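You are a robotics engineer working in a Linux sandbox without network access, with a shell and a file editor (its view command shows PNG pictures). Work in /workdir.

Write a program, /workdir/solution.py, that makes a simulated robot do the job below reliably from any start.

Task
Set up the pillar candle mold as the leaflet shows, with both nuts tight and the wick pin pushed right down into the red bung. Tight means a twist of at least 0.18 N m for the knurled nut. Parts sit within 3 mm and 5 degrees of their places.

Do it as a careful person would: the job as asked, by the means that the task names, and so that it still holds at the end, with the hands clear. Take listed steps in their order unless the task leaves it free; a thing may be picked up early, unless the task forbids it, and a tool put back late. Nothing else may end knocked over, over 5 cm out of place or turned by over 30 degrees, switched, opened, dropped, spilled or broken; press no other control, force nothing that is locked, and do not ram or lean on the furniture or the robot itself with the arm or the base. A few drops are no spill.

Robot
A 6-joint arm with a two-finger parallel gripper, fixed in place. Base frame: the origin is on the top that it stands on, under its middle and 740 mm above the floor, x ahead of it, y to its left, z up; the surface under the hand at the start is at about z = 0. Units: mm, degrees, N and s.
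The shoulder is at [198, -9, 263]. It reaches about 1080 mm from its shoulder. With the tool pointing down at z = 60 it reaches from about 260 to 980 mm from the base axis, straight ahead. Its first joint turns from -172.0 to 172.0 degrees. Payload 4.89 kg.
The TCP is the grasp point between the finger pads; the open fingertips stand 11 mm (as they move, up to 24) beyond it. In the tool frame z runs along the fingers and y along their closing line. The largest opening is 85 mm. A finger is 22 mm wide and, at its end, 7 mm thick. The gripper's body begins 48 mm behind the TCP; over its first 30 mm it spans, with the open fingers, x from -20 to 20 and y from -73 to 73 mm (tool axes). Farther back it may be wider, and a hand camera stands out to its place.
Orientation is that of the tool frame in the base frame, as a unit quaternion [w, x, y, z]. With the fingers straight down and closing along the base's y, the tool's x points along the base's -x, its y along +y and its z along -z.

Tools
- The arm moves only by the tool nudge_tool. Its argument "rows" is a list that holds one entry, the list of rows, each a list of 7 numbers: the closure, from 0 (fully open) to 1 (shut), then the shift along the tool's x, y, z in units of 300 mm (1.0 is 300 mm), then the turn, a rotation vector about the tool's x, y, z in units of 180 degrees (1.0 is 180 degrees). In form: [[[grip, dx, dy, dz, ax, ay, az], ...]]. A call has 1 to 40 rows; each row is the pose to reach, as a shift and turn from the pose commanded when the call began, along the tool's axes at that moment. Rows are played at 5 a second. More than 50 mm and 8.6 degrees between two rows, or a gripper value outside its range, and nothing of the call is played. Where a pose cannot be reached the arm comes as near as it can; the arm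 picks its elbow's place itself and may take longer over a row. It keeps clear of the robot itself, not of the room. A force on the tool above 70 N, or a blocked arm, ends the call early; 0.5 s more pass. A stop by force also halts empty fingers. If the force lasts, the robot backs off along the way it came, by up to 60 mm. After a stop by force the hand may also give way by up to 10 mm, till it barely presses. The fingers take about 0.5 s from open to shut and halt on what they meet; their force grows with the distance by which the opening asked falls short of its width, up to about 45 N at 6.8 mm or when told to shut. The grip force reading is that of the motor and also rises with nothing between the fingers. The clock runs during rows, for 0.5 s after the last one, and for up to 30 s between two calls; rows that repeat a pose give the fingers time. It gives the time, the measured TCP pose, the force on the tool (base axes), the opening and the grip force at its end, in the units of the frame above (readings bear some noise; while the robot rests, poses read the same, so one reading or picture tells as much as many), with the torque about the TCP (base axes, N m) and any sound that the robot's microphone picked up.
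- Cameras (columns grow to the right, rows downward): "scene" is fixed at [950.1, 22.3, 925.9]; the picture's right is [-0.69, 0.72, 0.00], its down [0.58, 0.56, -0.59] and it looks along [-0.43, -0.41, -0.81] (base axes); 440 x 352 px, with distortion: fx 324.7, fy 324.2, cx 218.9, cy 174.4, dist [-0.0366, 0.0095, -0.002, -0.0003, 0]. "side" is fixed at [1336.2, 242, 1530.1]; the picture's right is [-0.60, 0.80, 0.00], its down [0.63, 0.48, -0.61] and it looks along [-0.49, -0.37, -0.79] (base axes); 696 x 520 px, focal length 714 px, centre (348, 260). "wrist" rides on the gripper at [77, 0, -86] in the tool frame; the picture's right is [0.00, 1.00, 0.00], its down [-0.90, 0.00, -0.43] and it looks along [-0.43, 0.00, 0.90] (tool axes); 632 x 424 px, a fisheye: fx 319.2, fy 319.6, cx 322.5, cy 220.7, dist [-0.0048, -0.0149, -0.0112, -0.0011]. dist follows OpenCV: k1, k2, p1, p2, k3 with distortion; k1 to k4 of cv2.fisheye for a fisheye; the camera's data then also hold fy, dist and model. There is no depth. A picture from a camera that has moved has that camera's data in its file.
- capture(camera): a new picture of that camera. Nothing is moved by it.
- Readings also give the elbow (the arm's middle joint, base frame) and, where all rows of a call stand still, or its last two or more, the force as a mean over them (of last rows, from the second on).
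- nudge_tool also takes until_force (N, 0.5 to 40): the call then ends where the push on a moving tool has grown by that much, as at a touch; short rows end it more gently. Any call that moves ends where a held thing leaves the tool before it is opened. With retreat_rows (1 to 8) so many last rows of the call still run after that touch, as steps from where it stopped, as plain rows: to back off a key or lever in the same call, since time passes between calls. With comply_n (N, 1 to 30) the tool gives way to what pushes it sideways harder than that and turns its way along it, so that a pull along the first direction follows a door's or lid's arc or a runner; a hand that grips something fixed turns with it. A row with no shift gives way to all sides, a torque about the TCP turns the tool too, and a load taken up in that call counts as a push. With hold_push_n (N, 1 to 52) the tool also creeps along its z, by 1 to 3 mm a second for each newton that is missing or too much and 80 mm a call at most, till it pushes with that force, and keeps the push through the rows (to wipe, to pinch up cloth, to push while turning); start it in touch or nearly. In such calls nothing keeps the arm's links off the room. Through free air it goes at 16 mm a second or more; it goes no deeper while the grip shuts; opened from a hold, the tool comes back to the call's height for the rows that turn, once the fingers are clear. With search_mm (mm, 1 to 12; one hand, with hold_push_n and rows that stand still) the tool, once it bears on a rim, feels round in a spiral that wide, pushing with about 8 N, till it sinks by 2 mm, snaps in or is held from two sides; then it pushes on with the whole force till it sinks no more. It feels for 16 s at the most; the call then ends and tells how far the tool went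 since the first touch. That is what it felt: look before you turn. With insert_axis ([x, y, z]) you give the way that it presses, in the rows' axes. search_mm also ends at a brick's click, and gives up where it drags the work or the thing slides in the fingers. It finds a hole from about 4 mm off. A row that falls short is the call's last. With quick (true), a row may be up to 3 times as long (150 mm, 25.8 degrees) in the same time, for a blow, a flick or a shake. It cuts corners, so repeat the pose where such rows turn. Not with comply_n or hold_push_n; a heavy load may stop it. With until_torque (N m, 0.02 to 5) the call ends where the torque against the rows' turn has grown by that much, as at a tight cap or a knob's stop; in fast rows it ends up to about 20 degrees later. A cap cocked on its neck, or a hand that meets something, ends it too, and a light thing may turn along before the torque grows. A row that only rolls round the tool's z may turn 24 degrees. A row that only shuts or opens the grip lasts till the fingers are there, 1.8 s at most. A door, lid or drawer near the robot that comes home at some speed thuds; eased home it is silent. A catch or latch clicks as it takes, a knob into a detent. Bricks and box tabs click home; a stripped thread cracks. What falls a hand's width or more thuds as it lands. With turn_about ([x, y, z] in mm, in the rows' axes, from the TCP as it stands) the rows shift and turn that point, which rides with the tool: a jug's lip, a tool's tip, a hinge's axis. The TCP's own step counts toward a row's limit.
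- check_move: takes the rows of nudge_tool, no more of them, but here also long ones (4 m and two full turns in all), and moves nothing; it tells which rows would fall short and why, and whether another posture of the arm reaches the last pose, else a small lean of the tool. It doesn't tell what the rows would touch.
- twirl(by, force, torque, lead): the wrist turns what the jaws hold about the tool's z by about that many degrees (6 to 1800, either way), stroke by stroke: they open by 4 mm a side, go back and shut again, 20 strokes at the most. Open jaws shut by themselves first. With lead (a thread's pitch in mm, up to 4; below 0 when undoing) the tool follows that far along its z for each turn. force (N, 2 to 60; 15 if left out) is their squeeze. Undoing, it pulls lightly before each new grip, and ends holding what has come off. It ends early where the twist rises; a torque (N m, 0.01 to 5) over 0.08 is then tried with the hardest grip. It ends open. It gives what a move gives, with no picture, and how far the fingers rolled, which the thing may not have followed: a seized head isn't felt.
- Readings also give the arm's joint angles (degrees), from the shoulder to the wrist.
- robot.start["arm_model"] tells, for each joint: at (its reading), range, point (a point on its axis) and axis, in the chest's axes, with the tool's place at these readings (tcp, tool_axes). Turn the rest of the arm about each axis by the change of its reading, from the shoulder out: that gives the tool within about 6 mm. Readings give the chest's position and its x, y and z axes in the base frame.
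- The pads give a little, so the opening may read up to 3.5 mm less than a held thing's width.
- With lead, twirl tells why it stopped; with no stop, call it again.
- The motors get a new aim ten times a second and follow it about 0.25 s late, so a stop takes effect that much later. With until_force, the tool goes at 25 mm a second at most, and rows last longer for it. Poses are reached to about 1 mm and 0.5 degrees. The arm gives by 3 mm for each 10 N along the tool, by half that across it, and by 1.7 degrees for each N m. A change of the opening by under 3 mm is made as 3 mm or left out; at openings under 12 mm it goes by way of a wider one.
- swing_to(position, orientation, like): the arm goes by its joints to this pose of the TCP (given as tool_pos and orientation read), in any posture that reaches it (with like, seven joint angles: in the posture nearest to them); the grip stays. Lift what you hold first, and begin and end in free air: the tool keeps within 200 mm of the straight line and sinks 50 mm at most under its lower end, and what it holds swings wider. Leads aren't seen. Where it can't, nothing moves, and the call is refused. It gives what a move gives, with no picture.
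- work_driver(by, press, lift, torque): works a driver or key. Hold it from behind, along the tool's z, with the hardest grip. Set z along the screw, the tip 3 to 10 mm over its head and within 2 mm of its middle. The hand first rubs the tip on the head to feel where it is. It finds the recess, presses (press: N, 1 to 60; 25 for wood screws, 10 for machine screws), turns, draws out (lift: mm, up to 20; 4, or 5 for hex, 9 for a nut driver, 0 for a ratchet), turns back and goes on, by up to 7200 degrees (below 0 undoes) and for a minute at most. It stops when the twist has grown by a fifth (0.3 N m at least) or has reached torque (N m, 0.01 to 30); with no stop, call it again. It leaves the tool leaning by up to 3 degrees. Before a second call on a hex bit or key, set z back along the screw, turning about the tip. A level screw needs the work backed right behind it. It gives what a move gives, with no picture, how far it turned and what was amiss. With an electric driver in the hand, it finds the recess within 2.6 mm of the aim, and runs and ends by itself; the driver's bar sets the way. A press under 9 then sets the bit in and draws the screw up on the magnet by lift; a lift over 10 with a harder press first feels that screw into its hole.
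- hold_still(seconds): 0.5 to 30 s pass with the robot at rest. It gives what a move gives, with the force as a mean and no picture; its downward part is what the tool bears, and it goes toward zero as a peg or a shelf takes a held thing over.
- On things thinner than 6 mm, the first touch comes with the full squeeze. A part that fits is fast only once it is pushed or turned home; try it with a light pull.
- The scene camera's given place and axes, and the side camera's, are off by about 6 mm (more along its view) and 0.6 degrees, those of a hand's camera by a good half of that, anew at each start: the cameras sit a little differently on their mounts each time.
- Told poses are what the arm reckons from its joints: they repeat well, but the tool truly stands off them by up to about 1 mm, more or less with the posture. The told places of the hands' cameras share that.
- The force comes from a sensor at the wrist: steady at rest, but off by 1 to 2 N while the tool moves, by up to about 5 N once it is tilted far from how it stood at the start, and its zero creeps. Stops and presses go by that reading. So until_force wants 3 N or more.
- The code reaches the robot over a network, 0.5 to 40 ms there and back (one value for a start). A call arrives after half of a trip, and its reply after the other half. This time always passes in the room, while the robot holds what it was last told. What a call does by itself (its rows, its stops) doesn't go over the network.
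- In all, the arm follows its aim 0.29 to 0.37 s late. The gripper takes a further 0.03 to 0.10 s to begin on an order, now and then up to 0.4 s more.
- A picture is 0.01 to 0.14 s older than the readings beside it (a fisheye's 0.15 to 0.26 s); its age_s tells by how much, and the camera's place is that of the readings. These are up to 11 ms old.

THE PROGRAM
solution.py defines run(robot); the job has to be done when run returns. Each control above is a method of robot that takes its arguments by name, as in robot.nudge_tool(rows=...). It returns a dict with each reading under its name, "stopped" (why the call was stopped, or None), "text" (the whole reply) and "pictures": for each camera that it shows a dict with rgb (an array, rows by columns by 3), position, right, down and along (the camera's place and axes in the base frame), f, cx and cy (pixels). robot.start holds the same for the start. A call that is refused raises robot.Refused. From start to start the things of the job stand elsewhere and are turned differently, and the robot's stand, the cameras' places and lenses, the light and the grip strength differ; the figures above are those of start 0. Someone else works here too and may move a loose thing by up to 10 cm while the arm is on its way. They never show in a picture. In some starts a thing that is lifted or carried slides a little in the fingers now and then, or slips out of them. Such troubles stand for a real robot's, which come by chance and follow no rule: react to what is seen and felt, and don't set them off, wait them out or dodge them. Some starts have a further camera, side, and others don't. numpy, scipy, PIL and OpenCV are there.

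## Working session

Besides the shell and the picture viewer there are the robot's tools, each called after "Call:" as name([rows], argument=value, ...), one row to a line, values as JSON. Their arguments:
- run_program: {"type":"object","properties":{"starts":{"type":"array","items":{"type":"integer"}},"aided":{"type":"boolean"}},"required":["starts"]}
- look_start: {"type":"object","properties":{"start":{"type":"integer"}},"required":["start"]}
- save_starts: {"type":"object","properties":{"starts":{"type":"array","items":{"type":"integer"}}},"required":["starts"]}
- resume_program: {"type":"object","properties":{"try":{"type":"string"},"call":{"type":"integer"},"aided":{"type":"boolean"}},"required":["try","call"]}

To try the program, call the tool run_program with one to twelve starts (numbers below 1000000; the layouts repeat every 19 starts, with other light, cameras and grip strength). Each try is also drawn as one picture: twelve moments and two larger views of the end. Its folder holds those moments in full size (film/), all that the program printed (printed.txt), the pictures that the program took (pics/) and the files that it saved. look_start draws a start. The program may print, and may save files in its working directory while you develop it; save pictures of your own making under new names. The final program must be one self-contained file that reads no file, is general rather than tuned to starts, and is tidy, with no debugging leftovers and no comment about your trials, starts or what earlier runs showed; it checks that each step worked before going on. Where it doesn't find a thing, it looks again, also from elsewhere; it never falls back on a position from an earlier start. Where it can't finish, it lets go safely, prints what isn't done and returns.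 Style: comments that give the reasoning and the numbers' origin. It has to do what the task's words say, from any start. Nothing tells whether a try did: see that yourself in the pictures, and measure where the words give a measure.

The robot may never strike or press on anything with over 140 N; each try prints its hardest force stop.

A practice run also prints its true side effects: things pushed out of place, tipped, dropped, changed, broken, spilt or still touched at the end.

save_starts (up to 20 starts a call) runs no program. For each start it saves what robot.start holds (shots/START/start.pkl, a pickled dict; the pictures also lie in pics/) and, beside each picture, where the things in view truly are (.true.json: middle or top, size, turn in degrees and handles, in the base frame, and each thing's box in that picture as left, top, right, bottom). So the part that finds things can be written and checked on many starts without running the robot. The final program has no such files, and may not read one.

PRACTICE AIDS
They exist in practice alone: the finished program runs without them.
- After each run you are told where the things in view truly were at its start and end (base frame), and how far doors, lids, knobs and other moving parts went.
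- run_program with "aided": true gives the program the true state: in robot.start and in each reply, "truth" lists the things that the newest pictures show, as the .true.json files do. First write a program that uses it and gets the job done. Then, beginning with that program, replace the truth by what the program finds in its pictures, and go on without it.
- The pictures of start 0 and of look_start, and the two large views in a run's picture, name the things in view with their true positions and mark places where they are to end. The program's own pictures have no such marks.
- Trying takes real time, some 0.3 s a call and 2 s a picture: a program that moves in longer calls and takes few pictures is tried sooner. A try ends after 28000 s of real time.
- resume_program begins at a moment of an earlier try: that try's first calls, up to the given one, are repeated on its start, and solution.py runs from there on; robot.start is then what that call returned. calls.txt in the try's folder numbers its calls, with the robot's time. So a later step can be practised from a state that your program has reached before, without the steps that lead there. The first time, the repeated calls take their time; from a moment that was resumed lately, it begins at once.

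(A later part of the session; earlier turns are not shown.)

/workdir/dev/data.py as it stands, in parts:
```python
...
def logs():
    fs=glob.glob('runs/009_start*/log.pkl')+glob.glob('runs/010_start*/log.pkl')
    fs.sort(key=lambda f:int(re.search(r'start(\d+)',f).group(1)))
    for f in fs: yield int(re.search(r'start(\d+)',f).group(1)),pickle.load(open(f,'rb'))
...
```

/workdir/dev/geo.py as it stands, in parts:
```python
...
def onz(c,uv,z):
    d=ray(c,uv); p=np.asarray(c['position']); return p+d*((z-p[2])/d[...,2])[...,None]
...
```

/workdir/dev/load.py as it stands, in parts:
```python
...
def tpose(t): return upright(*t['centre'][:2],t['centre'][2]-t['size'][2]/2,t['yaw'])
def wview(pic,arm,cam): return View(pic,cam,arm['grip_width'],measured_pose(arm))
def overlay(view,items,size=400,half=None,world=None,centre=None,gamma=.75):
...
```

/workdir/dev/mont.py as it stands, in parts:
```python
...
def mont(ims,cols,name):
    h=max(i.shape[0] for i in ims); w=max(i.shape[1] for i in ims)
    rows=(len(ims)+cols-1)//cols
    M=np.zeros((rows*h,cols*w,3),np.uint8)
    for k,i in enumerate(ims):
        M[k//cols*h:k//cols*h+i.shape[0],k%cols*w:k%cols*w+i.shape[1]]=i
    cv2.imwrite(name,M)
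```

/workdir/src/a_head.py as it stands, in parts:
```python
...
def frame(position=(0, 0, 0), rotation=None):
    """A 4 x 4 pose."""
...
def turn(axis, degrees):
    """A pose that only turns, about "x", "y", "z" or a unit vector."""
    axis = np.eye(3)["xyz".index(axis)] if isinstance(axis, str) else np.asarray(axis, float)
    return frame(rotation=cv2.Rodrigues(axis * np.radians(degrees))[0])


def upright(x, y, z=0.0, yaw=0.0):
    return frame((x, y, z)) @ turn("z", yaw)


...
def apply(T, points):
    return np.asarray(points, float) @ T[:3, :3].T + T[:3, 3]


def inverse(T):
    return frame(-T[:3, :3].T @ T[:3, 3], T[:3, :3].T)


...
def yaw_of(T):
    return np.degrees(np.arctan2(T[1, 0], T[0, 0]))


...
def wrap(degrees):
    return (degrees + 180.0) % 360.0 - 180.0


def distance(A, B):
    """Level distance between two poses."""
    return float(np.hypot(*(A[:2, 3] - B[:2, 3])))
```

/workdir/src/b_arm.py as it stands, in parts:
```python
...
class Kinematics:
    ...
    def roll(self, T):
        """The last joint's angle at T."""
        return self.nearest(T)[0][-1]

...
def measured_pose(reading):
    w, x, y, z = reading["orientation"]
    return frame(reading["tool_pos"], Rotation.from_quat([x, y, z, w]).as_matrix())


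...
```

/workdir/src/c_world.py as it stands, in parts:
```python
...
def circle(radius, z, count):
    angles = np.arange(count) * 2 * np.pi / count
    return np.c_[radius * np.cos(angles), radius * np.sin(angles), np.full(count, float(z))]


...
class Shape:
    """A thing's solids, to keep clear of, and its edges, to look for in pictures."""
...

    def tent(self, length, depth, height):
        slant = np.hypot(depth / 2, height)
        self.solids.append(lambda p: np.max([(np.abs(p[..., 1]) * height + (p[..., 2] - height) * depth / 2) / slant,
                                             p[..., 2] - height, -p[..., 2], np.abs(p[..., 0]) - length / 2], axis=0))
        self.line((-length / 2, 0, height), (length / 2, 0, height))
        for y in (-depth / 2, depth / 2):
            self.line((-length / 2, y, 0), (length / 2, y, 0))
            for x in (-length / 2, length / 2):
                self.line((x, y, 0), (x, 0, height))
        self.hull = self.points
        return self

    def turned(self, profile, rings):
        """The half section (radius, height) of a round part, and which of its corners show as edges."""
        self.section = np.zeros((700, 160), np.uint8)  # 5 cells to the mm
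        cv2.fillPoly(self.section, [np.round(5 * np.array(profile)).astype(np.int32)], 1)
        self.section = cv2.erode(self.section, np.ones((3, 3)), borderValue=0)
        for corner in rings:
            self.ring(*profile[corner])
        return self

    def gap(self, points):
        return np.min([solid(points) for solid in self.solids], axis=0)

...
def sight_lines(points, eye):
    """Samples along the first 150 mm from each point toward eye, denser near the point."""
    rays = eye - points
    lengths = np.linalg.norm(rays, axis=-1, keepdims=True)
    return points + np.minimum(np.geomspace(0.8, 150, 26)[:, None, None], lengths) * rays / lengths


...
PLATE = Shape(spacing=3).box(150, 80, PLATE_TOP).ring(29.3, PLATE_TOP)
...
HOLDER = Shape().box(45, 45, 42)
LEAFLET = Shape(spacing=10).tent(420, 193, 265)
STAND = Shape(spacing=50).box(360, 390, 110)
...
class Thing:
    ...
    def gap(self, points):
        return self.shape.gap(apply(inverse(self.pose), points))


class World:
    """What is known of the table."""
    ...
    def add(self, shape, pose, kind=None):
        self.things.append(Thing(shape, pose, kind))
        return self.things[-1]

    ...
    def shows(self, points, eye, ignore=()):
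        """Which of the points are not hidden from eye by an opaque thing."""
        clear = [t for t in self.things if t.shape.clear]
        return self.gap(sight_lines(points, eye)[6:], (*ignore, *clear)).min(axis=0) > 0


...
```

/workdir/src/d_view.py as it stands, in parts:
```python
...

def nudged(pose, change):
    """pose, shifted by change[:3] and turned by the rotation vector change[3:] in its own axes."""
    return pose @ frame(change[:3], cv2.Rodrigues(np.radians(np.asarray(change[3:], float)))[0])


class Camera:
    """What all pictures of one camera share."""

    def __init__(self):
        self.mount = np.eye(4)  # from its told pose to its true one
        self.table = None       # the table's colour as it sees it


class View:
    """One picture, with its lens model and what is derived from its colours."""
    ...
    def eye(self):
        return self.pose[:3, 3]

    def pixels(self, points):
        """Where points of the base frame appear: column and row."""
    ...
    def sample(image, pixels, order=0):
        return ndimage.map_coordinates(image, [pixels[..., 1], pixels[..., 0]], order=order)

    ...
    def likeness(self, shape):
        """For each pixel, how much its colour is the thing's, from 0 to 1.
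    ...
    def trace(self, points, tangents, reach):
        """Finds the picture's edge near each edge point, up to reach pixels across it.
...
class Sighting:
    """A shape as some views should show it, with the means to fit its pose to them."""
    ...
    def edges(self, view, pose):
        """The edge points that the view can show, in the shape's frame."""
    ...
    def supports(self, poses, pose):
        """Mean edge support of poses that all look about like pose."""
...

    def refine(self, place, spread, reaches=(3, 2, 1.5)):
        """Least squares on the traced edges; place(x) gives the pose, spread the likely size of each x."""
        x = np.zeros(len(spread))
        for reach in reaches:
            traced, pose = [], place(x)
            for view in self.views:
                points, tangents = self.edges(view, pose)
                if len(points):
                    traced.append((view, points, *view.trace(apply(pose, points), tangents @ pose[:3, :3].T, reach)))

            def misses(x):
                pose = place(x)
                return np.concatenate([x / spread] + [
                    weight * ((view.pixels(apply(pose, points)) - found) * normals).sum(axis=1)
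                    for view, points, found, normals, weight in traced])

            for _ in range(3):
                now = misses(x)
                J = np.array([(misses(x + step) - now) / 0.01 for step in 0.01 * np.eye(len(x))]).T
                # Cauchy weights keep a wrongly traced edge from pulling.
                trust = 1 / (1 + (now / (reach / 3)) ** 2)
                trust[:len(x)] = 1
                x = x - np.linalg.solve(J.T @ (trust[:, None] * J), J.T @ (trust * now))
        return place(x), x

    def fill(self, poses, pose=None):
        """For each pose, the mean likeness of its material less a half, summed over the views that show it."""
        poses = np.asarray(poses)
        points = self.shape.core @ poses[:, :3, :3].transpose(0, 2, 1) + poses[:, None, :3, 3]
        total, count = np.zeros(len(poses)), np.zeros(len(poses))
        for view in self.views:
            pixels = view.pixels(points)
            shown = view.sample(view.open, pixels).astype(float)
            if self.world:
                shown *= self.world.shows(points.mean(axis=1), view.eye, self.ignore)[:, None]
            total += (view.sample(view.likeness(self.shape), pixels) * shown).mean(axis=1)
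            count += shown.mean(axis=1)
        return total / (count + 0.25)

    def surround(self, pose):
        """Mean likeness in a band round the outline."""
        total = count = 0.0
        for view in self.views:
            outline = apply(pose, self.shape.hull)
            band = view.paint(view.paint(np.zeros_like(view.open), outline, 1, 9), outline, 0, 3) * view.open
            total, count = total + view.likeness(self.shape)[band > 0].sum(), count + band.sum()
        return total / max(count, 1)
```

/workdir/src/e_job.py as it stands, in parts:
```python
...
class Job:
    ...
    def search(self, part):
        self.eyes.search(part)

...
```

View /workdir/tmp/a.png

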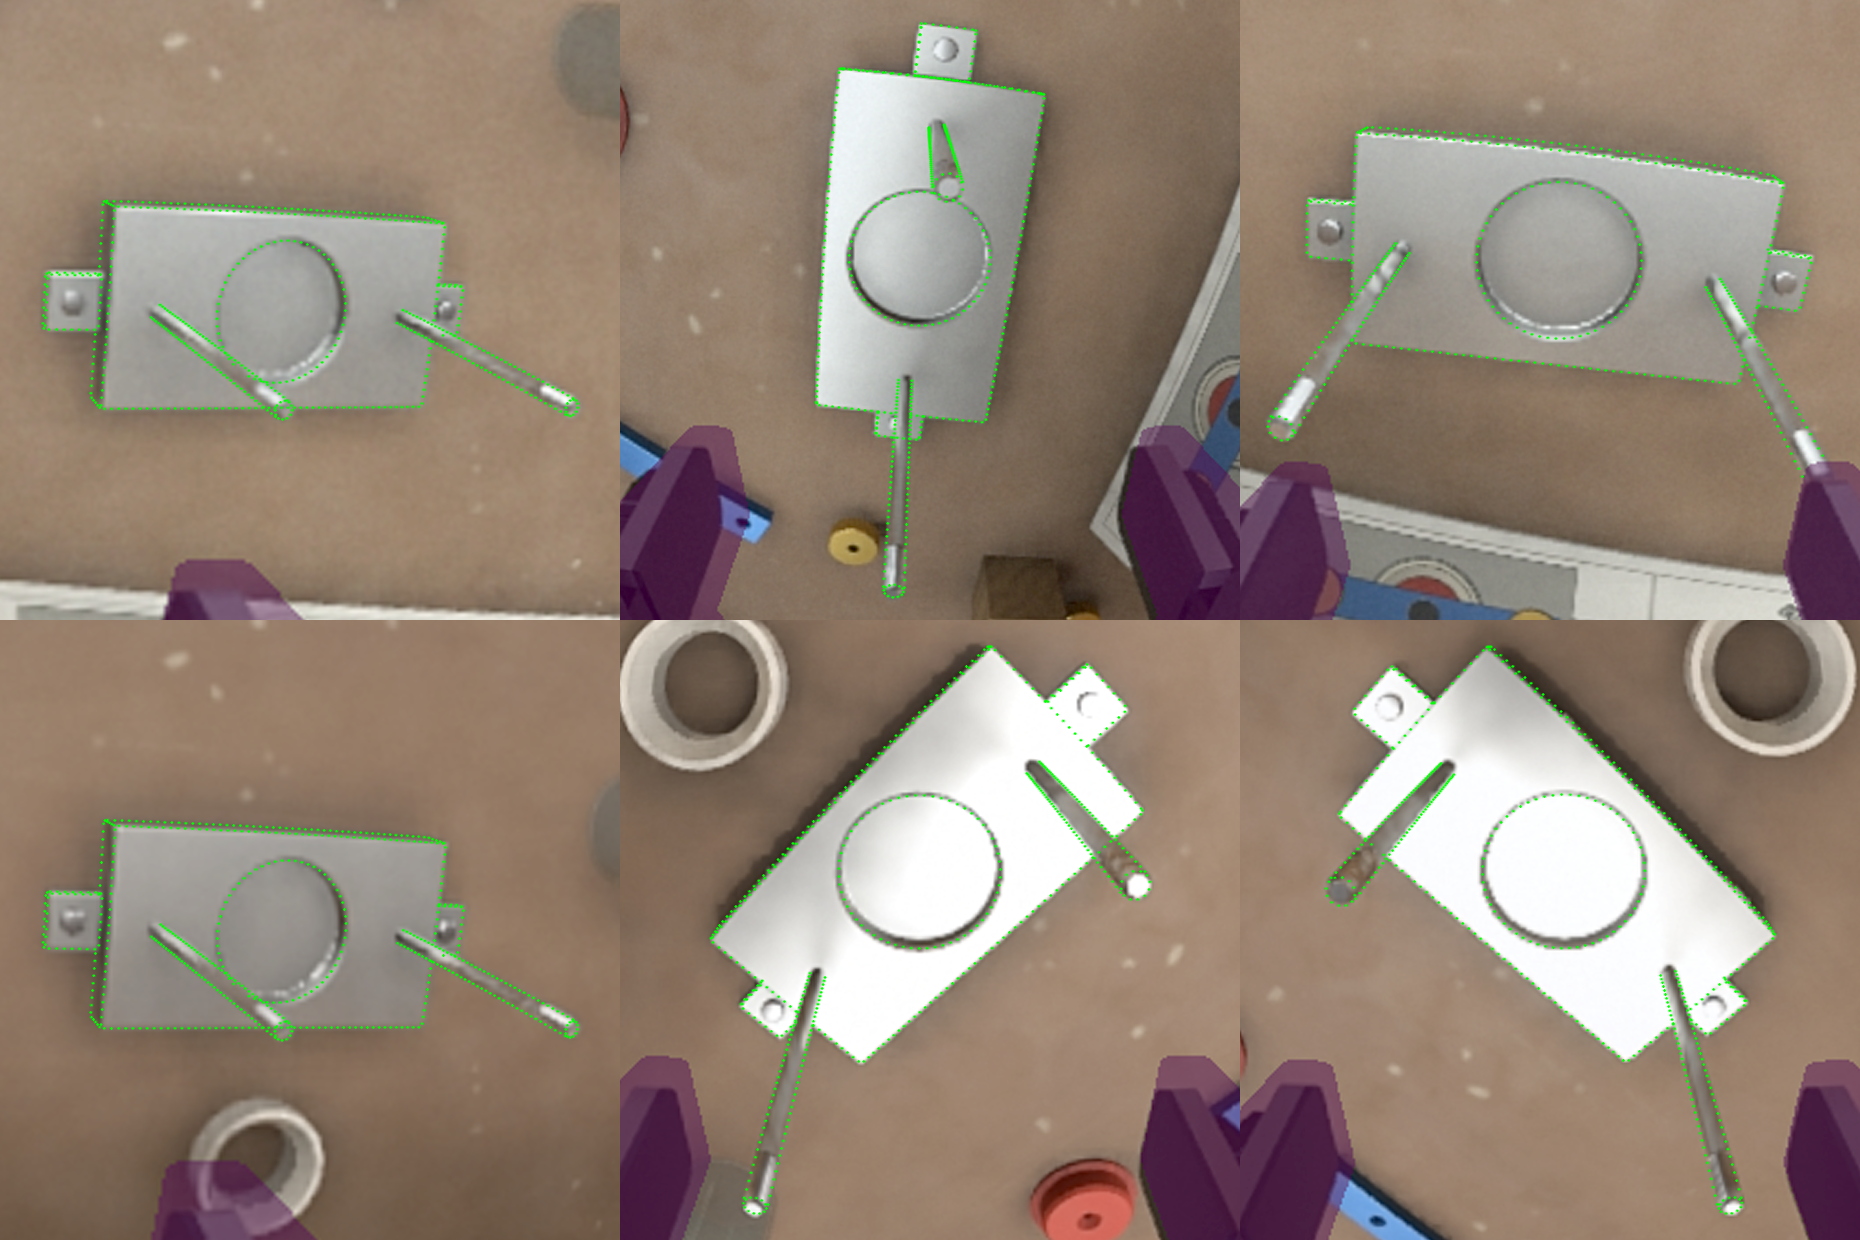

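```bash
cd /workdir && python3 - <<'E'
s=open('src/d_view.py').read()
old=s[s.index('    def refine(self'):s.index('    def fill(self')]
new='''    def search(self, pose, changes):
        """The best supported of the poses that the changes make of pose."""
        poses = [nudged(pose, change) for change in changes]
        return poses[np.argmax(self.supports(poses, pose))]

    def refine(self, place, spread, reaches=(3, 2, 1.5), starts=None):
        """Least squares on the traced edges; returns the pose that fits.

        place(x) gives a pose, and spread how large each x is likely to be.
        starts may give for each view a pose at which to trace the first time."""
        x = np.zeros(len(spread))
        for reach in reaches:
            traced = []
            for view, pose in zip(self.views, starts or itertools.repeat(place(x))):
                points, tangents = self.edges(view, pose)
                if len(points):
                    traced.append((view, points, *view.trace(apply(pose, points), tangents @ pose[:3, :3].T, reach)))

            def misses(x):
                pose = place(x)
                return np.concatenate([x / spread] + [
                    weight * ((view.pixels(apply(pose, points)) - found) * normals).sum(axis=1)
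                    for view, points, found, normals, weight in traced])

            for scale in (20, 3, 1) if starts else (reach / 3,) * 3:
                now = misses(x)
                J = np.array([(misses(x + step) - now) / 0.01 for step in 0.01 * np.eye(len(x))]).T
                # Cauchy weights keep a wrongly traced edge from pulling.
                trust = 1 / (1 + (now / scale) ** 2)
                trust[:len(x)] = 1
                x = x - np.linalg.solve(J.T @ (trust[:, None] * J), J.T @ (trust * now))
            starts = None
        return place(x)

'''
s=s.replace(old,new)
s=s.replace('''class Camera:''','''def grid(*spans):
    """All changes for nudged; each span is 0, or how far to go either way and the step."""
    return list(itertools.product(*(np.arange(-s[0], s[0] + 1e-6, s[1]) if s else (0,) for s in spans)))


class Camera:''')
open('src/d_view.py','w').write(s)
E
cat > tmp/cal.py <<'E'
exec(open('dev/load.py').read())
import sys
keys=sys.argv[1].split(',')
PAD=Shape(spacing=1).box(22,7,37); R=[]; ims=[]
for s,log in logs():
    t0=time.time(); cam=Camera()
    V=[wview(log[k]['pictures']['wrist'],log[k]['arm'],cam) for k in keys]
    P=log['plate']; starts=[]
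    for v in V:
        S=Sighting(PLATE,[v]); p=S.search(P,grid((12,1.5),(12,1.5),0,0,0,0))
        starts.append(S.refine(lambda x:nudged(p,x),np.array([5,5,5,.5,.5,1]),(4,2)))
    X={}
    def place(x):
        X['x']=x; cam.mount=nudged(np.eye(4),x[3:9]); return nudged(P,[x[0],x[1],0,0,0,x[2]])
    S=Sighting(PLATE,V)
    pose=S.refine(place,np.array([10,10,3,3,3,5,.4,.4,.4]),(2,2,1.5),starts)
    v=View(log['s1']['pictures']['wrist'],cam); T=measured_pose(log['s1']['arm']); r=[]; it=[]
    for side in (-1,1):
        p0=T@frame((0,46*side,-26)); Sp=Sighting(PAD,[v]); p=Sp.refine(lambda x:nudged(p0,[x[0],x[1],x[2],0,0,0]),np.array([3,3,.01]),(5,3,2,1.5)); r+=list((inverse(p0)@p)[:2,3]); it.append((PAD,p))
    R.append(r)
    if len(sys.argv)>2:
        print(s,X['x'],S.supports([pose],pose),np.array(r))
        pickle.dump((cam.mount,pose),open(f'tmp/cal{s}.pkl','wb'))
    if s in (40,200): ims+=[overlay(v,[i],400) for i in it]
print(keys,np.mean(R,0),np.std(R,0))
mont(ims,4,'tmp/a.png')
E
python3 tmp/cal.py s0,s2,c0,c1,c2,c3 v; python3 tmp/cal.py c0,c1,c2,c3;  python3 tmp/cal.py s1,c0,c2
```

```text
0 [ 1.12 -0.7  -0.03  1.28 -0.22 -2.71 -0.05  0.05  0.03] [0.77] [-0.69 -1.81 -0.68  0.17]
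20 [-1.53 -0.84  0.04  1.93 -0.7   0.96 -0.22 -0.34  0.04] [0.79] [0.65 0.49 0.49 1.73]
40 [ 0.   -1.91 -0.02  1.82 -1.69  0.46 -0.37  0.34  0.11] [0.77] [ 0.02 -0.58  0.22  1.04]
60 [ 1.91 -1.08 -0.04 -0.25 -0.59  4.08  0.08  0.44 -0.6 ] [0.78] [-1.82 -2.29 -1.96  0.44]
80 [-0.89  0.32 -0.04  3.53  3.97  0.49  0.31 -0.02  0.27] [0.78] [-1.26  0.33 -1.76  2.15]
100 [ 0.93 -0.19  0.03 -3.97  2.99  1.4  -0.35 -0.29 -0.29] [0.74] [-2.13 -1.43 -2.1   0.7 ]
120 [-0.81  1.    0.11 -0.1  -0.73  8.87  0.28  0.33 -0.34] [0.76] [-1.86  0.15 -2.35  2.17]
140 [ 0.9  -0.56  0.05  3.54 -3.22 -1.55 -0.12  0.08  0.16] [0.73] [-0.29 -1.64 -0.3  -0.08]
160 [ 1.13 -1.42 -0.06 -1.2  -0.37 -0.17 -0.45  0.27 -0.19] [0.77] [-0.12 -1.37 -0.    0.31]
180 [ 0.06 -1.47  0.02  2.54  1.16 -4.55 -0.07  0.03  0.02] [0.76] [ 0.7  -0.54  0.51  0.94]
200 [-0.45 -0.3   0.    0.59 -2.83 -1.29 -0.3   0.23 -0.15] [0.78] [-0.86  0.11 -1.15  1.44]
220 [ 0.09 -1.57  0.07  2.98  0.4  -0.48  0.24 -0.01 -0.11] [0.75] [ 0.62 -0.06  0.33  1.4 ]
240 [ 0.41  0.32 -0.01  3.1   0.18  2.04 -0.07  0.06  0.08] [0.75] [-1.45 -1.08 -1.48  0.91]
260 [ 2.   -0.24 -0.08 -0.69 -1.73 -4.18 -0.15 -0.38  0.44] [0.72] [-1.34 -1.85 -1.44 -0.46]
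280 [-2.04 -1.6   0.11 -1.42 -0.21 -4.49 -0.31 -0.48  0.16] [0.71] [0.6  0.51 0.35 2.04]
300 [-0.43 -0.56 -0.06  0.25  2.14 -3.25 -0.05 -0.03 -0.22] [0.79] [-1.03 -0.26 -1.16  1.69]
320 [-1.86 -0.48  0.06  2.33 -3.31 -5.   -0.02  0.26  0.07] [0.76] [-1.62  0.34 -2.1   2.37]
340 [-0.76 -0.86 -0.01  5.49  1.75 -3.9  -0.18  0.39  0.01] [0.73] [-1.25  0.41 -1.26  2.32]
360 [-1.2   0.08 -0.   -1.46  1.02  0.1  -0.22 -0.01 -0.1 ] [0.77] [-1.68  0.15 -2.33  1.98]
['s0', 's2', 'c0', 'c1', 'c2', 'c3'] [-0.78 -0.55 -0.96  1.22] [0.93 0.91 1.01 0.85]
['c0', 'c1', 'c2', 'c3'] [-0.88 -0.61 -1.43  1.28] [1.   0.89 1.   0.77]
['s1', 'c0', 'c2'] [-0.41 -0.69 -0.62  1.02] [1.12 0.85 1.13 0.82]
```

View /workdir/tmp/a.png

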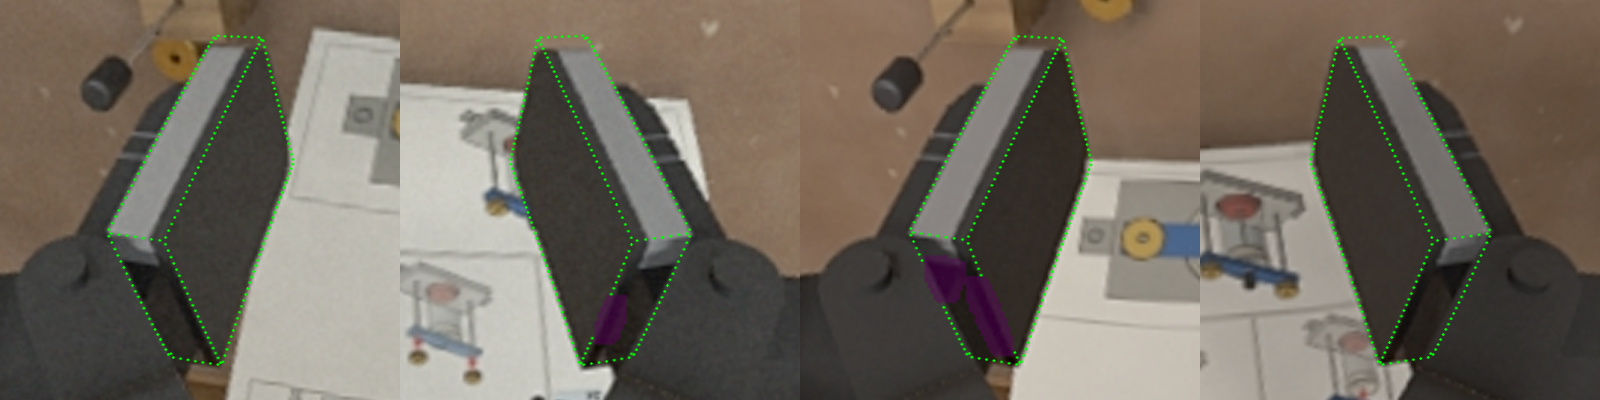

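```bash
cd /workdir && cat > tmp/v3.py <<'E'
exec(open('dev/load.py').read())
R=[]
for s,log in logs():
    cam=Camera(); cam.mount,P=pickle.load(open(f'tmp/cal{s}.pkl','rb')); r=[]
    for k in ['first','s0','s1','s2','c0','c1','c2','c3']:
        v=wview(log[k]['pictures']['wrist'],log[k]['arm'],cam)
        p=Sighting(PLATE,[v]).refine(lambda x:nudged(P,[*x,0,0,0]),np.array([5,5,5.]),(3,2,1.5))
        r.append((inverse(P)@p)[:3,3])
    R.append(r)
R=np.array(R); print(R.mean(0).T); print(R.std(0).T); print(np.abs(R).max(0).T)
E
python3 tmp/v3.py
```

```text
[[-0.1   0.52  0.13 -0.16  0.16 -0.01 -0.13 -0.05]
 [-0.04  0.1   0.4  -0.09  0.01 -0.05  0.01  0.25]
 [-0.59 -0.69 -1.84  0.04 -0.01 -0.09 -0.03  0.29]]
[[0.44 0.29 0.16 0.33 0.16 0.09 0.12 0.16]
 [0.58 0.15 0.24 0.2  0.07 0.12 0.08 0.14]
 [1.04 0.63 0.66 0.69 0.25 0.31 0.2  0.63]]
[[0.89 1.06 0.43 0.62 0.47 0.23 0.3  0.34]
 [1.18 0.44 0.98 0.53 0.17 0.32 0.2  0.54]
 [3.07 2.02 3.14 1.48 0.65 0.56 0.54 1.35]]
```

```bash
cd /workdir && python3 - <<'E'
s=open('src/d_view.py').read()
old=s[s.index('    def fill(self'):s.index('    def surround(self')]
new='''    def fill(self, spots, offsets):
        """Mean likeness at each spot plus each set of offsets, over the views that show it.

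        A quarter of a blank view is added, so that what is hardly seen counts little."""
        total, count = 0.0, 0.25
        for view in self.views:
            pixels = view.pixels(spots[:, None, None] + offsets)
            shown = view.sample(view.open, pixels).astype(float)
            if self.world:
                shown *= self.world.shows(spots + offsets.mean(axis=(0, 1)), view.eye, self.ignore)[:, None, None]
            total = total + (view.sample(view.likeness(self.shape), pixels) * shown).mean(axis=2)
            count = count + shown.mean(axis=2)
        return total / count

    def propose(self, rest, spots, yaws, keep):
        """The few distinct poses, of rest put on the spots and turned by the yaws, where its colour shows best."""
        core = apply(rest, self.shape.core)
        probe = spots[:, None] + core[np.argsort(np.hypot(core[:, 0], core[:, 1]))[:4]]
        hits = [view.sample(view.likeness(self.shape) * view.open, view.pixels(probe)).mean(axis=1) for view in self.views]
        spots = spots[np.max(hits, axis=0) > 0.3]
        if self.world and len(spots):
            spots = spots[self.world.gap(spots + core.mean(axis=0), self.ignore) > 0]
        if not len(spots):
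            return []
        fills = self.fill(spots, np.array([apply(turn("z", yaw), core) for yaw in yaws]))
        best, poses = fills.max(axis=1), []
        while len(poses) < keep and best.max() > 0.2:
            k = best.argmax()
            poses.append(upright(*spots[k], yaws[fills[k].argmax()]) @ rest)
            best[np.linalg.norm(spots - spots[k], axis=1) < 25] = 0
        return poses

    def settle(self, pose, reach, spin):
        """Slides a resting pose by up to reach mm, and turns it by up to spin degrees, onto the picture's edges."""
        middle = frame(apply(pose, self.shape.core).mean(axis=0))
        slide, twist = (reach, reach / 6), spin and (spin, spin / 4)
        pose = self.search(pose, grid(slide, slide, 0, 0, 0, twist), middle)
        return self.refine(lambda x: nudged(pose, (x[0], x[1], 0, 0, 0, x[2]), middle), np.array([5, 5, spin + 1e-3]))

    def quality(self, pose):
        """From 0 to 1: its edges have to be there, and its colour has to stand out from what is round it."""
        fill = self.fill(np.zeros((1, 3)), apply(pose, self.shape.core)[None])[0, 0]
        return max(self.supports([pose], pose)[0], 0) * max(fill - 0.5 * self.surround(pose), 0)

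'''
s=s.replace(old,new)
s=s.replace('''def nudged(pose, change):
    """pose, shifted by change[:3] and turned by the rotation vector change[3:] in its own axes."""
    return pose @ frame(change[:3], cv2.Rodrigues(np.radians(np.asarray(change[3:], float)))[0])
''','''def nudged(pose, change, about=None):
    """pose, shifted by change[:3] and turned by the rotation vector change[3:], in its own frame or that of about."""
    step = frame(change[:3], cv2.Rodrigues(np.radians(np.asarray(change[3:], float)))[0])
    return pose @ step if about is None else about @ step @ inverse(about) @ pose
''')
s=s.replace('''    def search(self, pose, changes):''','''    def search(self, pose, changes, about=None):''').replace("poses = [nudged(pose, change) for change in changes]","poses = [nudged(pose, change, about) for change in changes]")
s+='''def spots_round(middle, reach, step):
    """A grid on the table within reach of middle."""
    line = np.arange(-reach, reach + 1, step)
    spots = np.stack(np.meshgrid(line, line, [0.0]), -1).reshape(-1, 3)
    return spots[np.linalg.norm(spots, axis=1) <= reach] + [middle[0], middle[1], 0]


def table_colour(views, middle):
    """The commonest colour round middle."""
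    spots, tones = spots_round(middle, 350, 10), []
    for view in views:
        pixels = view.pixels(spots)
        pixels = pixels[view.sample(view.open, pixels) > 0]
        tones.append([view.sample(tone, pixels) for tone in view.tones])
    tones = np.concatenate(tones, axis=1)
    colour = np.median(tones, axis=1)
    for width in (0.2, 0.1):
        colour = np.median(tones[:, np.abs(tones[1:].T - colour[1:]).max(axis=1) < width], axis=1)
    return colour


def table_outline(views, middle):
    """The convex outline of the largest patch of the table's colour near middle."""
    line = np.arange(-900.0, 900, 8)
    spots = np.stack(np.meshgrid(line + middle[0], line + middle[1], [0.0]), -1)[:, :, 0]
    bare = np.zeros(spots.shape[:2], bool)
    for view in views:
        light, red, blue = view.tones - view.camera.table[:, None, None]
        bare |= view.sample((np.abs(red) < 0.06) & (np.abs(blue) < 0.06) & (light > -0.7) & (view.open > 0), view.pixels(spots))
    patches, _ = ndimage.label(ndimage.binary_opening(bare, np.ones((5, 5))))
    largest = np.bincount(patches[patches > 0]).argmax()
    return cv2.convexHull(spots[patches == largest][:, :2].astype(np.float32))[:, 0]


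def inset(outline, points):
    """How far the points lie inside a convex outline that runs anticlockwise."""
    sides = np.roll(outline, -1, axis=0) - outline
    inward = sides[:, ::-1] * [-1, 1] / np.linalg.norm(sides, axis=1, keepdims=True)
    return (points[..., :2] @ inward.T - (outline * inward).sum(axis=1)).min(axis=-1)


'''
open('src/d_view.py','w').write(s)
s=open('src/c_world.py').read()
s=s.replace("first 150 mm","first 400 mm").replace("np.geomspace(0.8, 150, 26)","np.geomspace(0.8, 400, 30)")
open('src/c_world.py','w').write(s)
E
cat > tmp/det.py <<'E'
exec(open('dev/load.py').read())
ims=[]
def best(S,rest,spots,yaws,keep,reach,spin):
    r=[(S.quality(p),p) for p in (S.settle(p,reach,spin) for p in S.propose(rest,spots,yaws,keep))]
    return sorted(r,key=lambda t:-t[0])
def rep(r,true,m=180):
    if not r: return 'NONE'
    e=inverse(true)@r[0][1]; other=[q for q,p in r if distance(p,true)>20]
    return f"q{r[0][0]:.2f}/{max(other+[0]):.2f} {e[0,3]:.1f} {e[1,3]:.1f} {wrap(yaw_of(e)*360/m)*m/360 if m else 0:.1f}"
for s,log in logs():
    t0=time.time(); cam=Camera(); sc=Camera(); W=World(); T=log['truth']
    c=log['start']['pictures']['scene']; mid=geo.onz(c,np.array([c['cx'],c['cy']]),0)
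    scene=View(c,sc); sc.table=table_colour([scene],mid)
    first=wview(log['first']['pictures']['wrist'],log['first']['arm'],cam); cam.table=table_colour([first],mid)
    out=table_outline([scene,first],mid)
    sp=spots_round(mid,700,30); sp=sp[inset(out,sp)>-120]
    S=Sighting(LEAFLET,[scene,first]); r=[]
    for p in S.propose(np.eye(4),sp,np.arange(0,180,12),1):
        p=S.propose(np.eye(4),spots_round(p[:3,3],60,8),yaw_of(p)+np.arange(-15,16,3),1)[0]
        p=S.settle(p,36,6); r.append((S.quality(p),p))
    tl=tpose([t for t in T if t['name']=='leaflet'][0]); line=f"{s} leaflet {rep(r,tl)} {time.time()-t0:.1f}s"
    W.leaflet=W.add(LEAFLET,r[0][1])
    sp=spots_round(mid,500,8); sp=sp[inset(out,sp)>50]
    r2=best(Sighting(PLATE,[first],W),np.eye(4),sp,np.arange(0,180,8),2,9,6)
    print(line,'| plate',rep(r2,log['plate']),f'{time.time()-t0:.1f}s')
    im=scene.picture['rgb'][:,:,::-1].copy()
    for q in scene.pixels(apply(r[0][1],LEAFLET.points)): cv2.circle(im,tuple(map(int,q)),1,(0,255,0))
    o3=np.c_[out,np.zeros(len(out))]; o3=np.concatenate([np.linspace(a,b,10) for a,b in zip(o3,np.roll(o3,-1,0))])
    cv2.polylines(im,[scene.pixels(o3).astype(np.int32)],True,(255,255,0)); ims.append(cv2.resize(im,None,fx=.8,fy=.8))
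mont(ims,5,'tmp/a.png')
E
python3 tmp/det.py
```

```text
0 leaflet q0.43/0.00 1.8 0.1 -1.5 0.3s | plate q0.52/0.17 2.6 -0.0 -0.2 0.9s
20 leaflet q0.14/0.14 41.2 64.5 14.9 0.2s | plate q0.59/0.02 -1.5 -1.7 0.1 0.8s
40 leaflet q0.07/0.07 31.8 87.2 -68.0 0.3s | plate q0.09/0.09 137.8 342.0 83.9 0.8s
60 leaflet q0.18/0.18 22.3 24.5 11.0 0.2s | plate q0.49/0.04 4.4 1.9 -0.7 0.7s
80 leaflet q0.27/0.00 3.9 10.0 -1.1 0.2s | plate q0.64/0.00 -1.0 -4.2 0.1 0.8s
100 leaflet q0.11/0.11 86.0 76.2 16.9 0.3s | plate q0.07/0.07 -156.1 265.1 -23.2 0.8s
120 leaflet q0.21/0.21 -8.8 19.5 -8.8 0.2s | plate q0.49/0.00 0.7 1.2 -0.6 0.8s
140 leaflet q0.26/0.26 7.8 48.3 2.3 0.3s | plate q0.13/0.13 -5.5 209.5 -11.0 0.8s
160 leaflet q0.29/0.29 2.2 26.9 5.8 0.3s | plate q0.55/0.14 4.1 -1.9 -0.2 1.0s
180 leaflet q0.27/0.00 1.7 0.8 3.4 0.2s | plate q0.49/0.00 0.8 -1.1 -0.0 0.7s
200 leaflet q0.45/0.00 -1.8 1.8 -0.7 0.2s | plate q0.00/0.00 -269.3 305.7 -0.5 0.5s
220 leaflet q0.10/0.10 84.8 71.3 16.5 0.3s | plate q0.52/0.06 0.3 1.3 -0.2 0.9s
240 leaflet q0.11/0.11 71.4 96.1 14.6 0.3s | plate q0.14/0.14 200.1 318.6 -21.1 0.8s
260 leaflet q0.34/0.00 15.0 6.2 -3.5 0.2s | plate q0.42/0.08 1.8 1.8 0.3 0.7s
280 leaflet q0.17/0.17 -31.8 1.6 -18.4 0.2s | plate q0.51/0.13 -5.3 0.7 0.3 0.8s
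300 leaflet q0.10/0.10 112.4 33.1 14.9 0.3s | plate q0.01/0.01 -14.6 291.3 51.7 0.7s
320 leaflet q0.11/0.11 -38.3 29.7 -16.7 0.2s | plate q0.51/0.12 3.6 -4.9 0.2 0.7s
340 leaflet q0.10/0.10 100.1 53.1 19.3 0.2s | plate q0.11/0.11 -84.8 247.6 -0.8 0.7s
360 leaflet q0.04/0.04 23.7 144.0 67.3 0.2s | plate q0.07/0.07 -13.9 234.5 -1.0 0.7s
```

View /workdir/tmp/a.png

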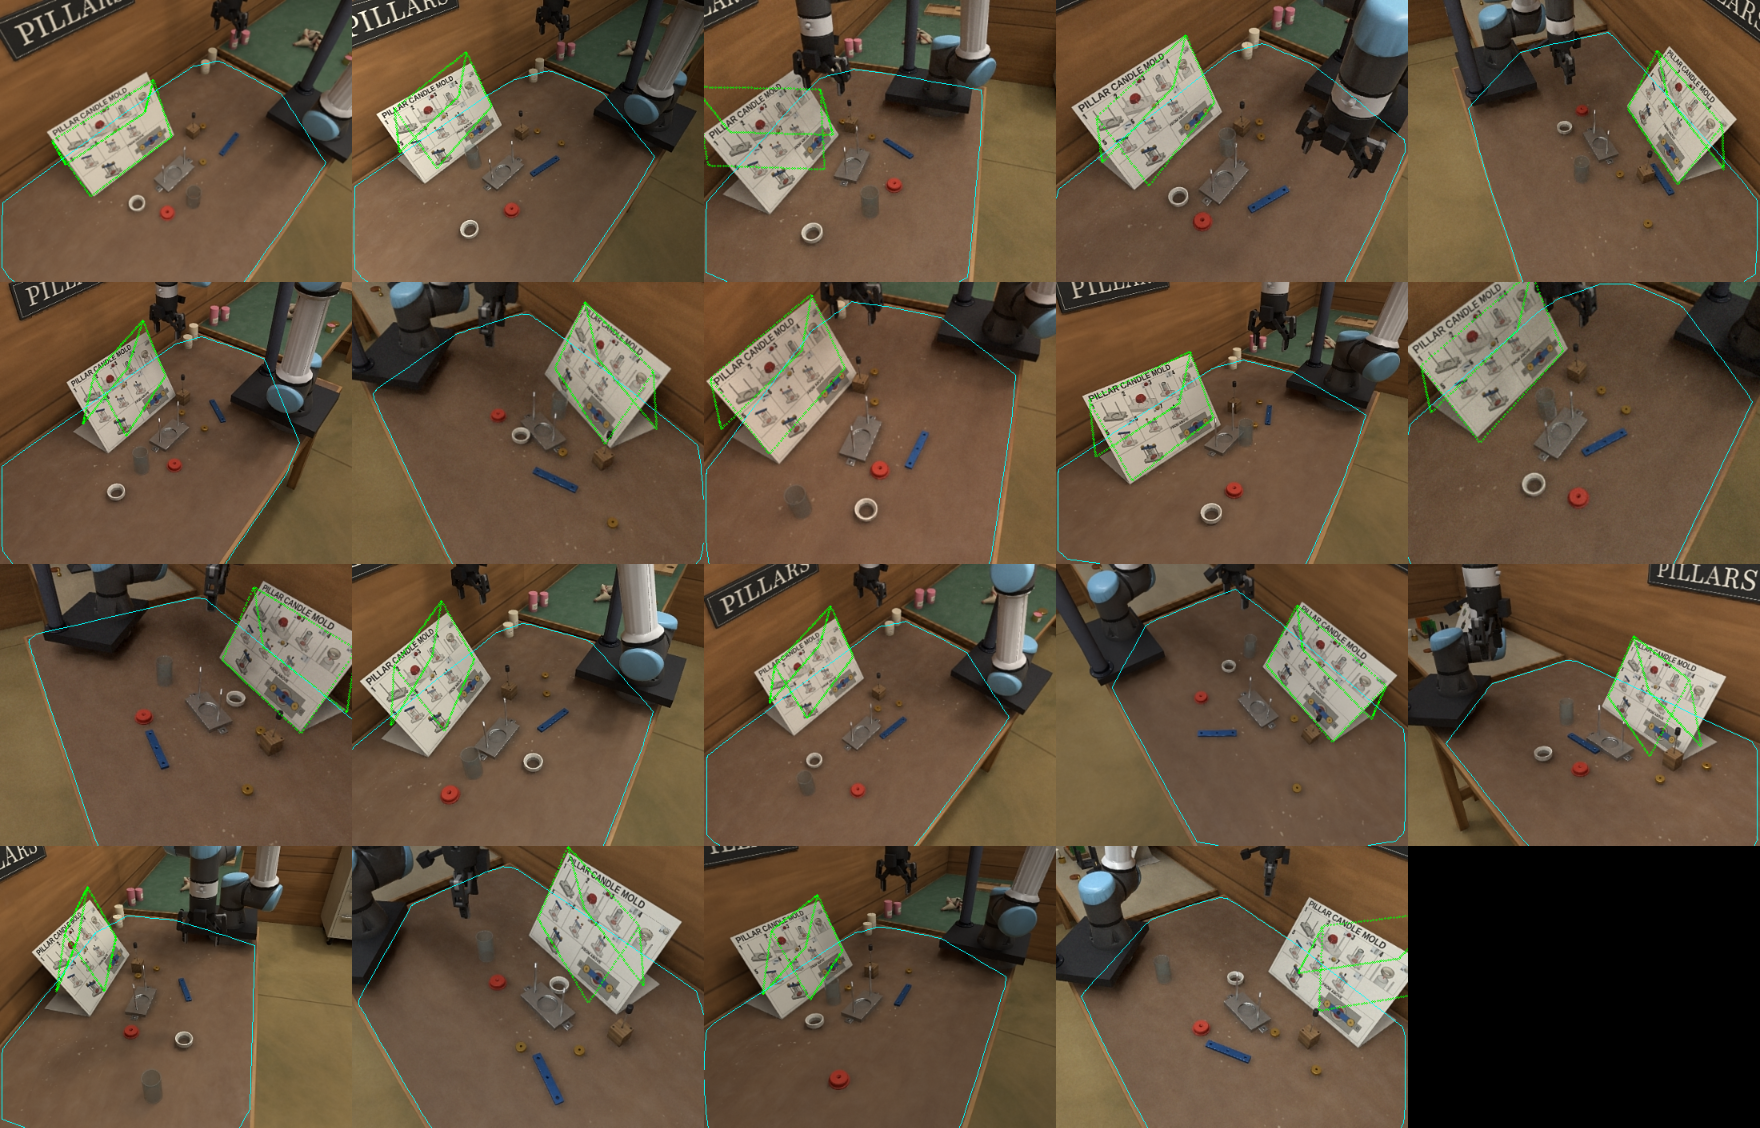

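```bash
cd /workdir && cat > tmp/v3.py <<'E'
exec(open('dev/load.py').read())
ims=[]
for s,log in logs():
    if s not in (40,120,240,360,100,280): continue
    tl=tpose([t for t in log['truth'] if t['name']=='leaflet'][0])
    print(s,apply(inverse(tl),log['plate'][:3,3]))
    sg=np.sign(apply(inverse(tl),log['plate'][:3,3])[1])
    v=View(log['start']['pictures']['side' if s in (100,280) else 'scene'],Camera())
    sh=Shape(spacing=10); sh.solids.append(lambda p:np.ones(p.shape[:-1]))
    for x in (-210,210):
        sh.line((x,96.5*sg,0),(x,-38*sg,265)); sh.line((x,96.5*sg,0),(x,-96.5*sg,0)); sh.line((x,-96.5*sg,0),(x,-38*sg,265))
    sh.line((-210,96.5*sg,0),(210,96.5*sg,0)); sh.line((-210,-38*sg,265),(210,-38*sg,265)); sh.hull=sh.points
    ims.append(overlay(v,[(sh,tl)],500))
mont(ims,3,'tmp/a.png')
E
python3 tmp/v3.py
```

```text
40 [  78.02 -227.59   -0.5 ]
100 [  -1.3 -220.4   -0.5]
120 [  52.75 -252.83   -0.5 ]
240 [ -26.3 -295.4   -0.5]
280 [  17.56 -229.17   -0.5 ]
360 [ -91.81 -284.99   -0.5 ]
```

View /workdir/tmp/a.png

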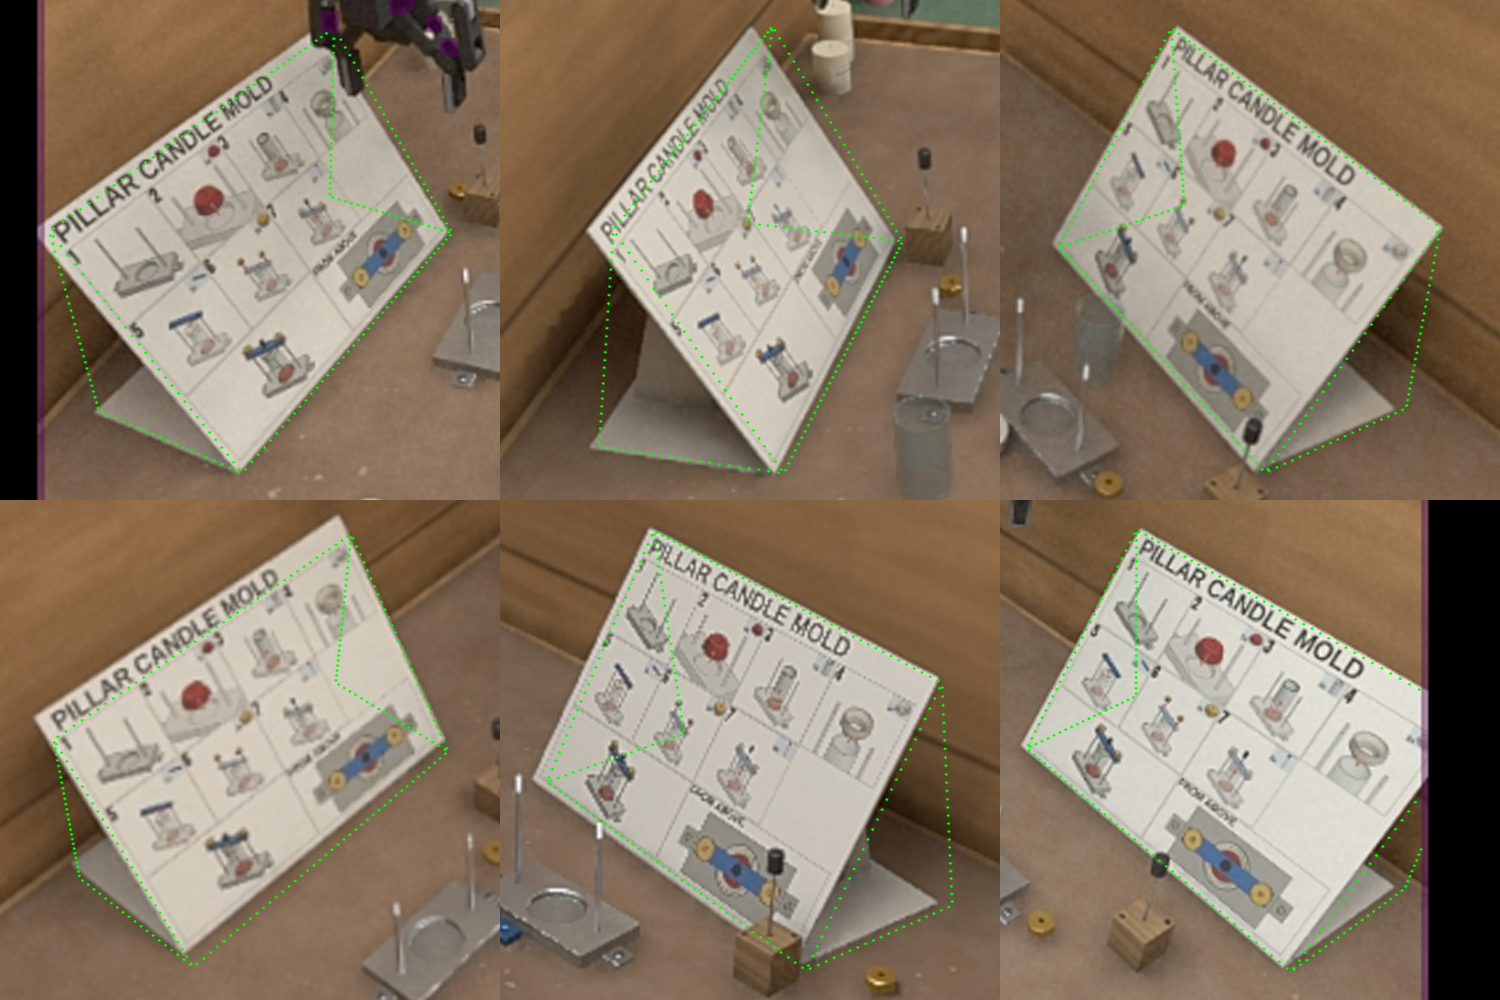

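```bash
cd /workdir && python3 - <<'E'
s=open('src/c_world.py').read()
old=s[s.index('    def tent(self'):s.index('    def turned(self')]
new='''    def easel(self, length, depth, height, lean):
        """A sheet that rises from the x axis and leans back toward +y, over its base."""
        slant = np.hypot(lean, height)
        self.solids.append(lambda p: np.max([(p[..., 2] * lean - p[..., 1] * height) / slant, p[..., 1] - depth,
                                             p[..., 2] - height, -p[..., 2], np.abs(p[..., 0]) - length / 2], axis=0))
        corners = [(-length / 2, 0, 0), (length / 2, 0, 0), (length / 2, lean, height), (-length / 2, lean, height)]
        for a, b in zip(corners, np.roll(corners, 1, axis=0)):
            self.line(a, b)
        self.hull = self.points
        # Only the sheet has to show; its margins are unprinted and tell best where it ends.
        self.core = np.concatenate([(self.points[::3] - [0, lean / 2, height / 2]) * scale + [0, lean / 2 + 2, height / 2]
                                    for scale in (0.95, 0.8, 0.2)])
        return self

'''
s=s.replace(old,new).replace(".tent(420, 193, 265)",".easel(420, 193, 265, 140)")
open('src/c_world.py','w').write(s)
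s=open('tmp/det.py').read()
s=s.replace("np.arange(0,180,12),1):","np.arange(0,360,12),3):").replace("r.append((S.quality(p),p))","r.append((S.quality(p),p)); r.sort(key=lambda t:-t[0])").replace("[0]); line","[0])@frame((0,-96.5)); line").replace("rep(r,tl)","rep(r,tl,360)")
s=s[:s.index("    im=scene")]
open('tmp/det.py','w').write(s)
E
python3 tmp/det.py
```

```text
0 leaflet q0.09/0.09 -38.5 223.5 -159.9 0.7s | plate q0.52/0.14 2.6 -0.0 -0.2 1.2s
20 leaflet q0.06/0.06 -30.3 181.1 -142.0 0.6s | plate q0.59/0.04 -1.5 -1.7 0.1 1.1s
40 leaflet q0.09/0.09 3.0 117.2 -132.1 0.7s | plate q0.51/0.15 2.2 2.2 0.4 1.2s
60 leaflet q0.09/0.09 -23.0 122.1 -144.4 0.7s | plate q0.49/0.03 4.4 1.8 -0.7 1.2s
80 leaflet q0.11/0.11 -23.0 178.6 147.2 0.7s | plate q0.05/0.05 296.3 313.2 88.0 1.2s
100 leaflet q0.08/0.08 10.1 151.6 -139.0 0.7s | plate q0.51/0.00 1.3 -8.9 -0.4 1.3s
120 leaflet q0.09/0.09 14.5 124.5 153.1 0.7s | plate q0.06/0.06 147.2 317.0 74.5 1.2s
140 leaflet q0.08/0.08 -43.3 99.1 -144.8 0.7s | plate q0.45/0.00 -1.1 3.4 0.2 1.3s
160 leaflet q0.06/0.06 -15.8 131.0 -143.1 0.7s | plate q0.55/0.14 4.1 -1.9 -0.2 1.3s
180 leaflet q0.07/0.07 -13.7 105.6 -150.1 0.7s | plate q0.49/0.02 0.8 -1.1 -0.0 1.1s
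200 leaflet q0.47/0.06 -9.3 2.2 -0.3 0.6s | plate q0.43/0.00 0.6 -3.2 -0.3 1.0s
220 leaflet q0.08/0.08 -37.7 114.8 -143.8 0.7s | plate q0.52/0.17 0.3 1.2 -0.1 1.2s
240 leaflet q0.07/0.07 -6.6 132.6 -141.4 0.7s | plate q0.54/0.13 2.0 3.1 0.1 1.3s
260 leaflet q0.10/0.10 -13.6 261.2 -168.4 0.6s | plate q0.13/0.13 -49.3 190.3 -1.0 1.1s
280 leaflet q0.65/0.04 0.2 3.6 -0.1 0.7s | plate q0.51/0.00 -5.3 0.7 0.3 1.4s
300 leaflet q0.13/0.13 -57.7 87.2 -139.6 0.7s | plate q0.03/0.03 9.4 301.8 -3.6 1.3s
320 leaflet q0.13/0.13 -66.8 152.2 -130.8 0.7s | plate q0.07/0.07 -289.5 326.5 -69.6 1.2s
340 leaflet q0.06/0.06 -23.1 144.8 -149.6 0.7s | plate q0.48/0.12 4.1 4.5 -0.1 1.3s
360 leaflet q0.05/0.05 -21.8 194.4 -124.7 0.6s | plate q0.03/0.03 -45.9 259.8 -49.8 1.1s
```

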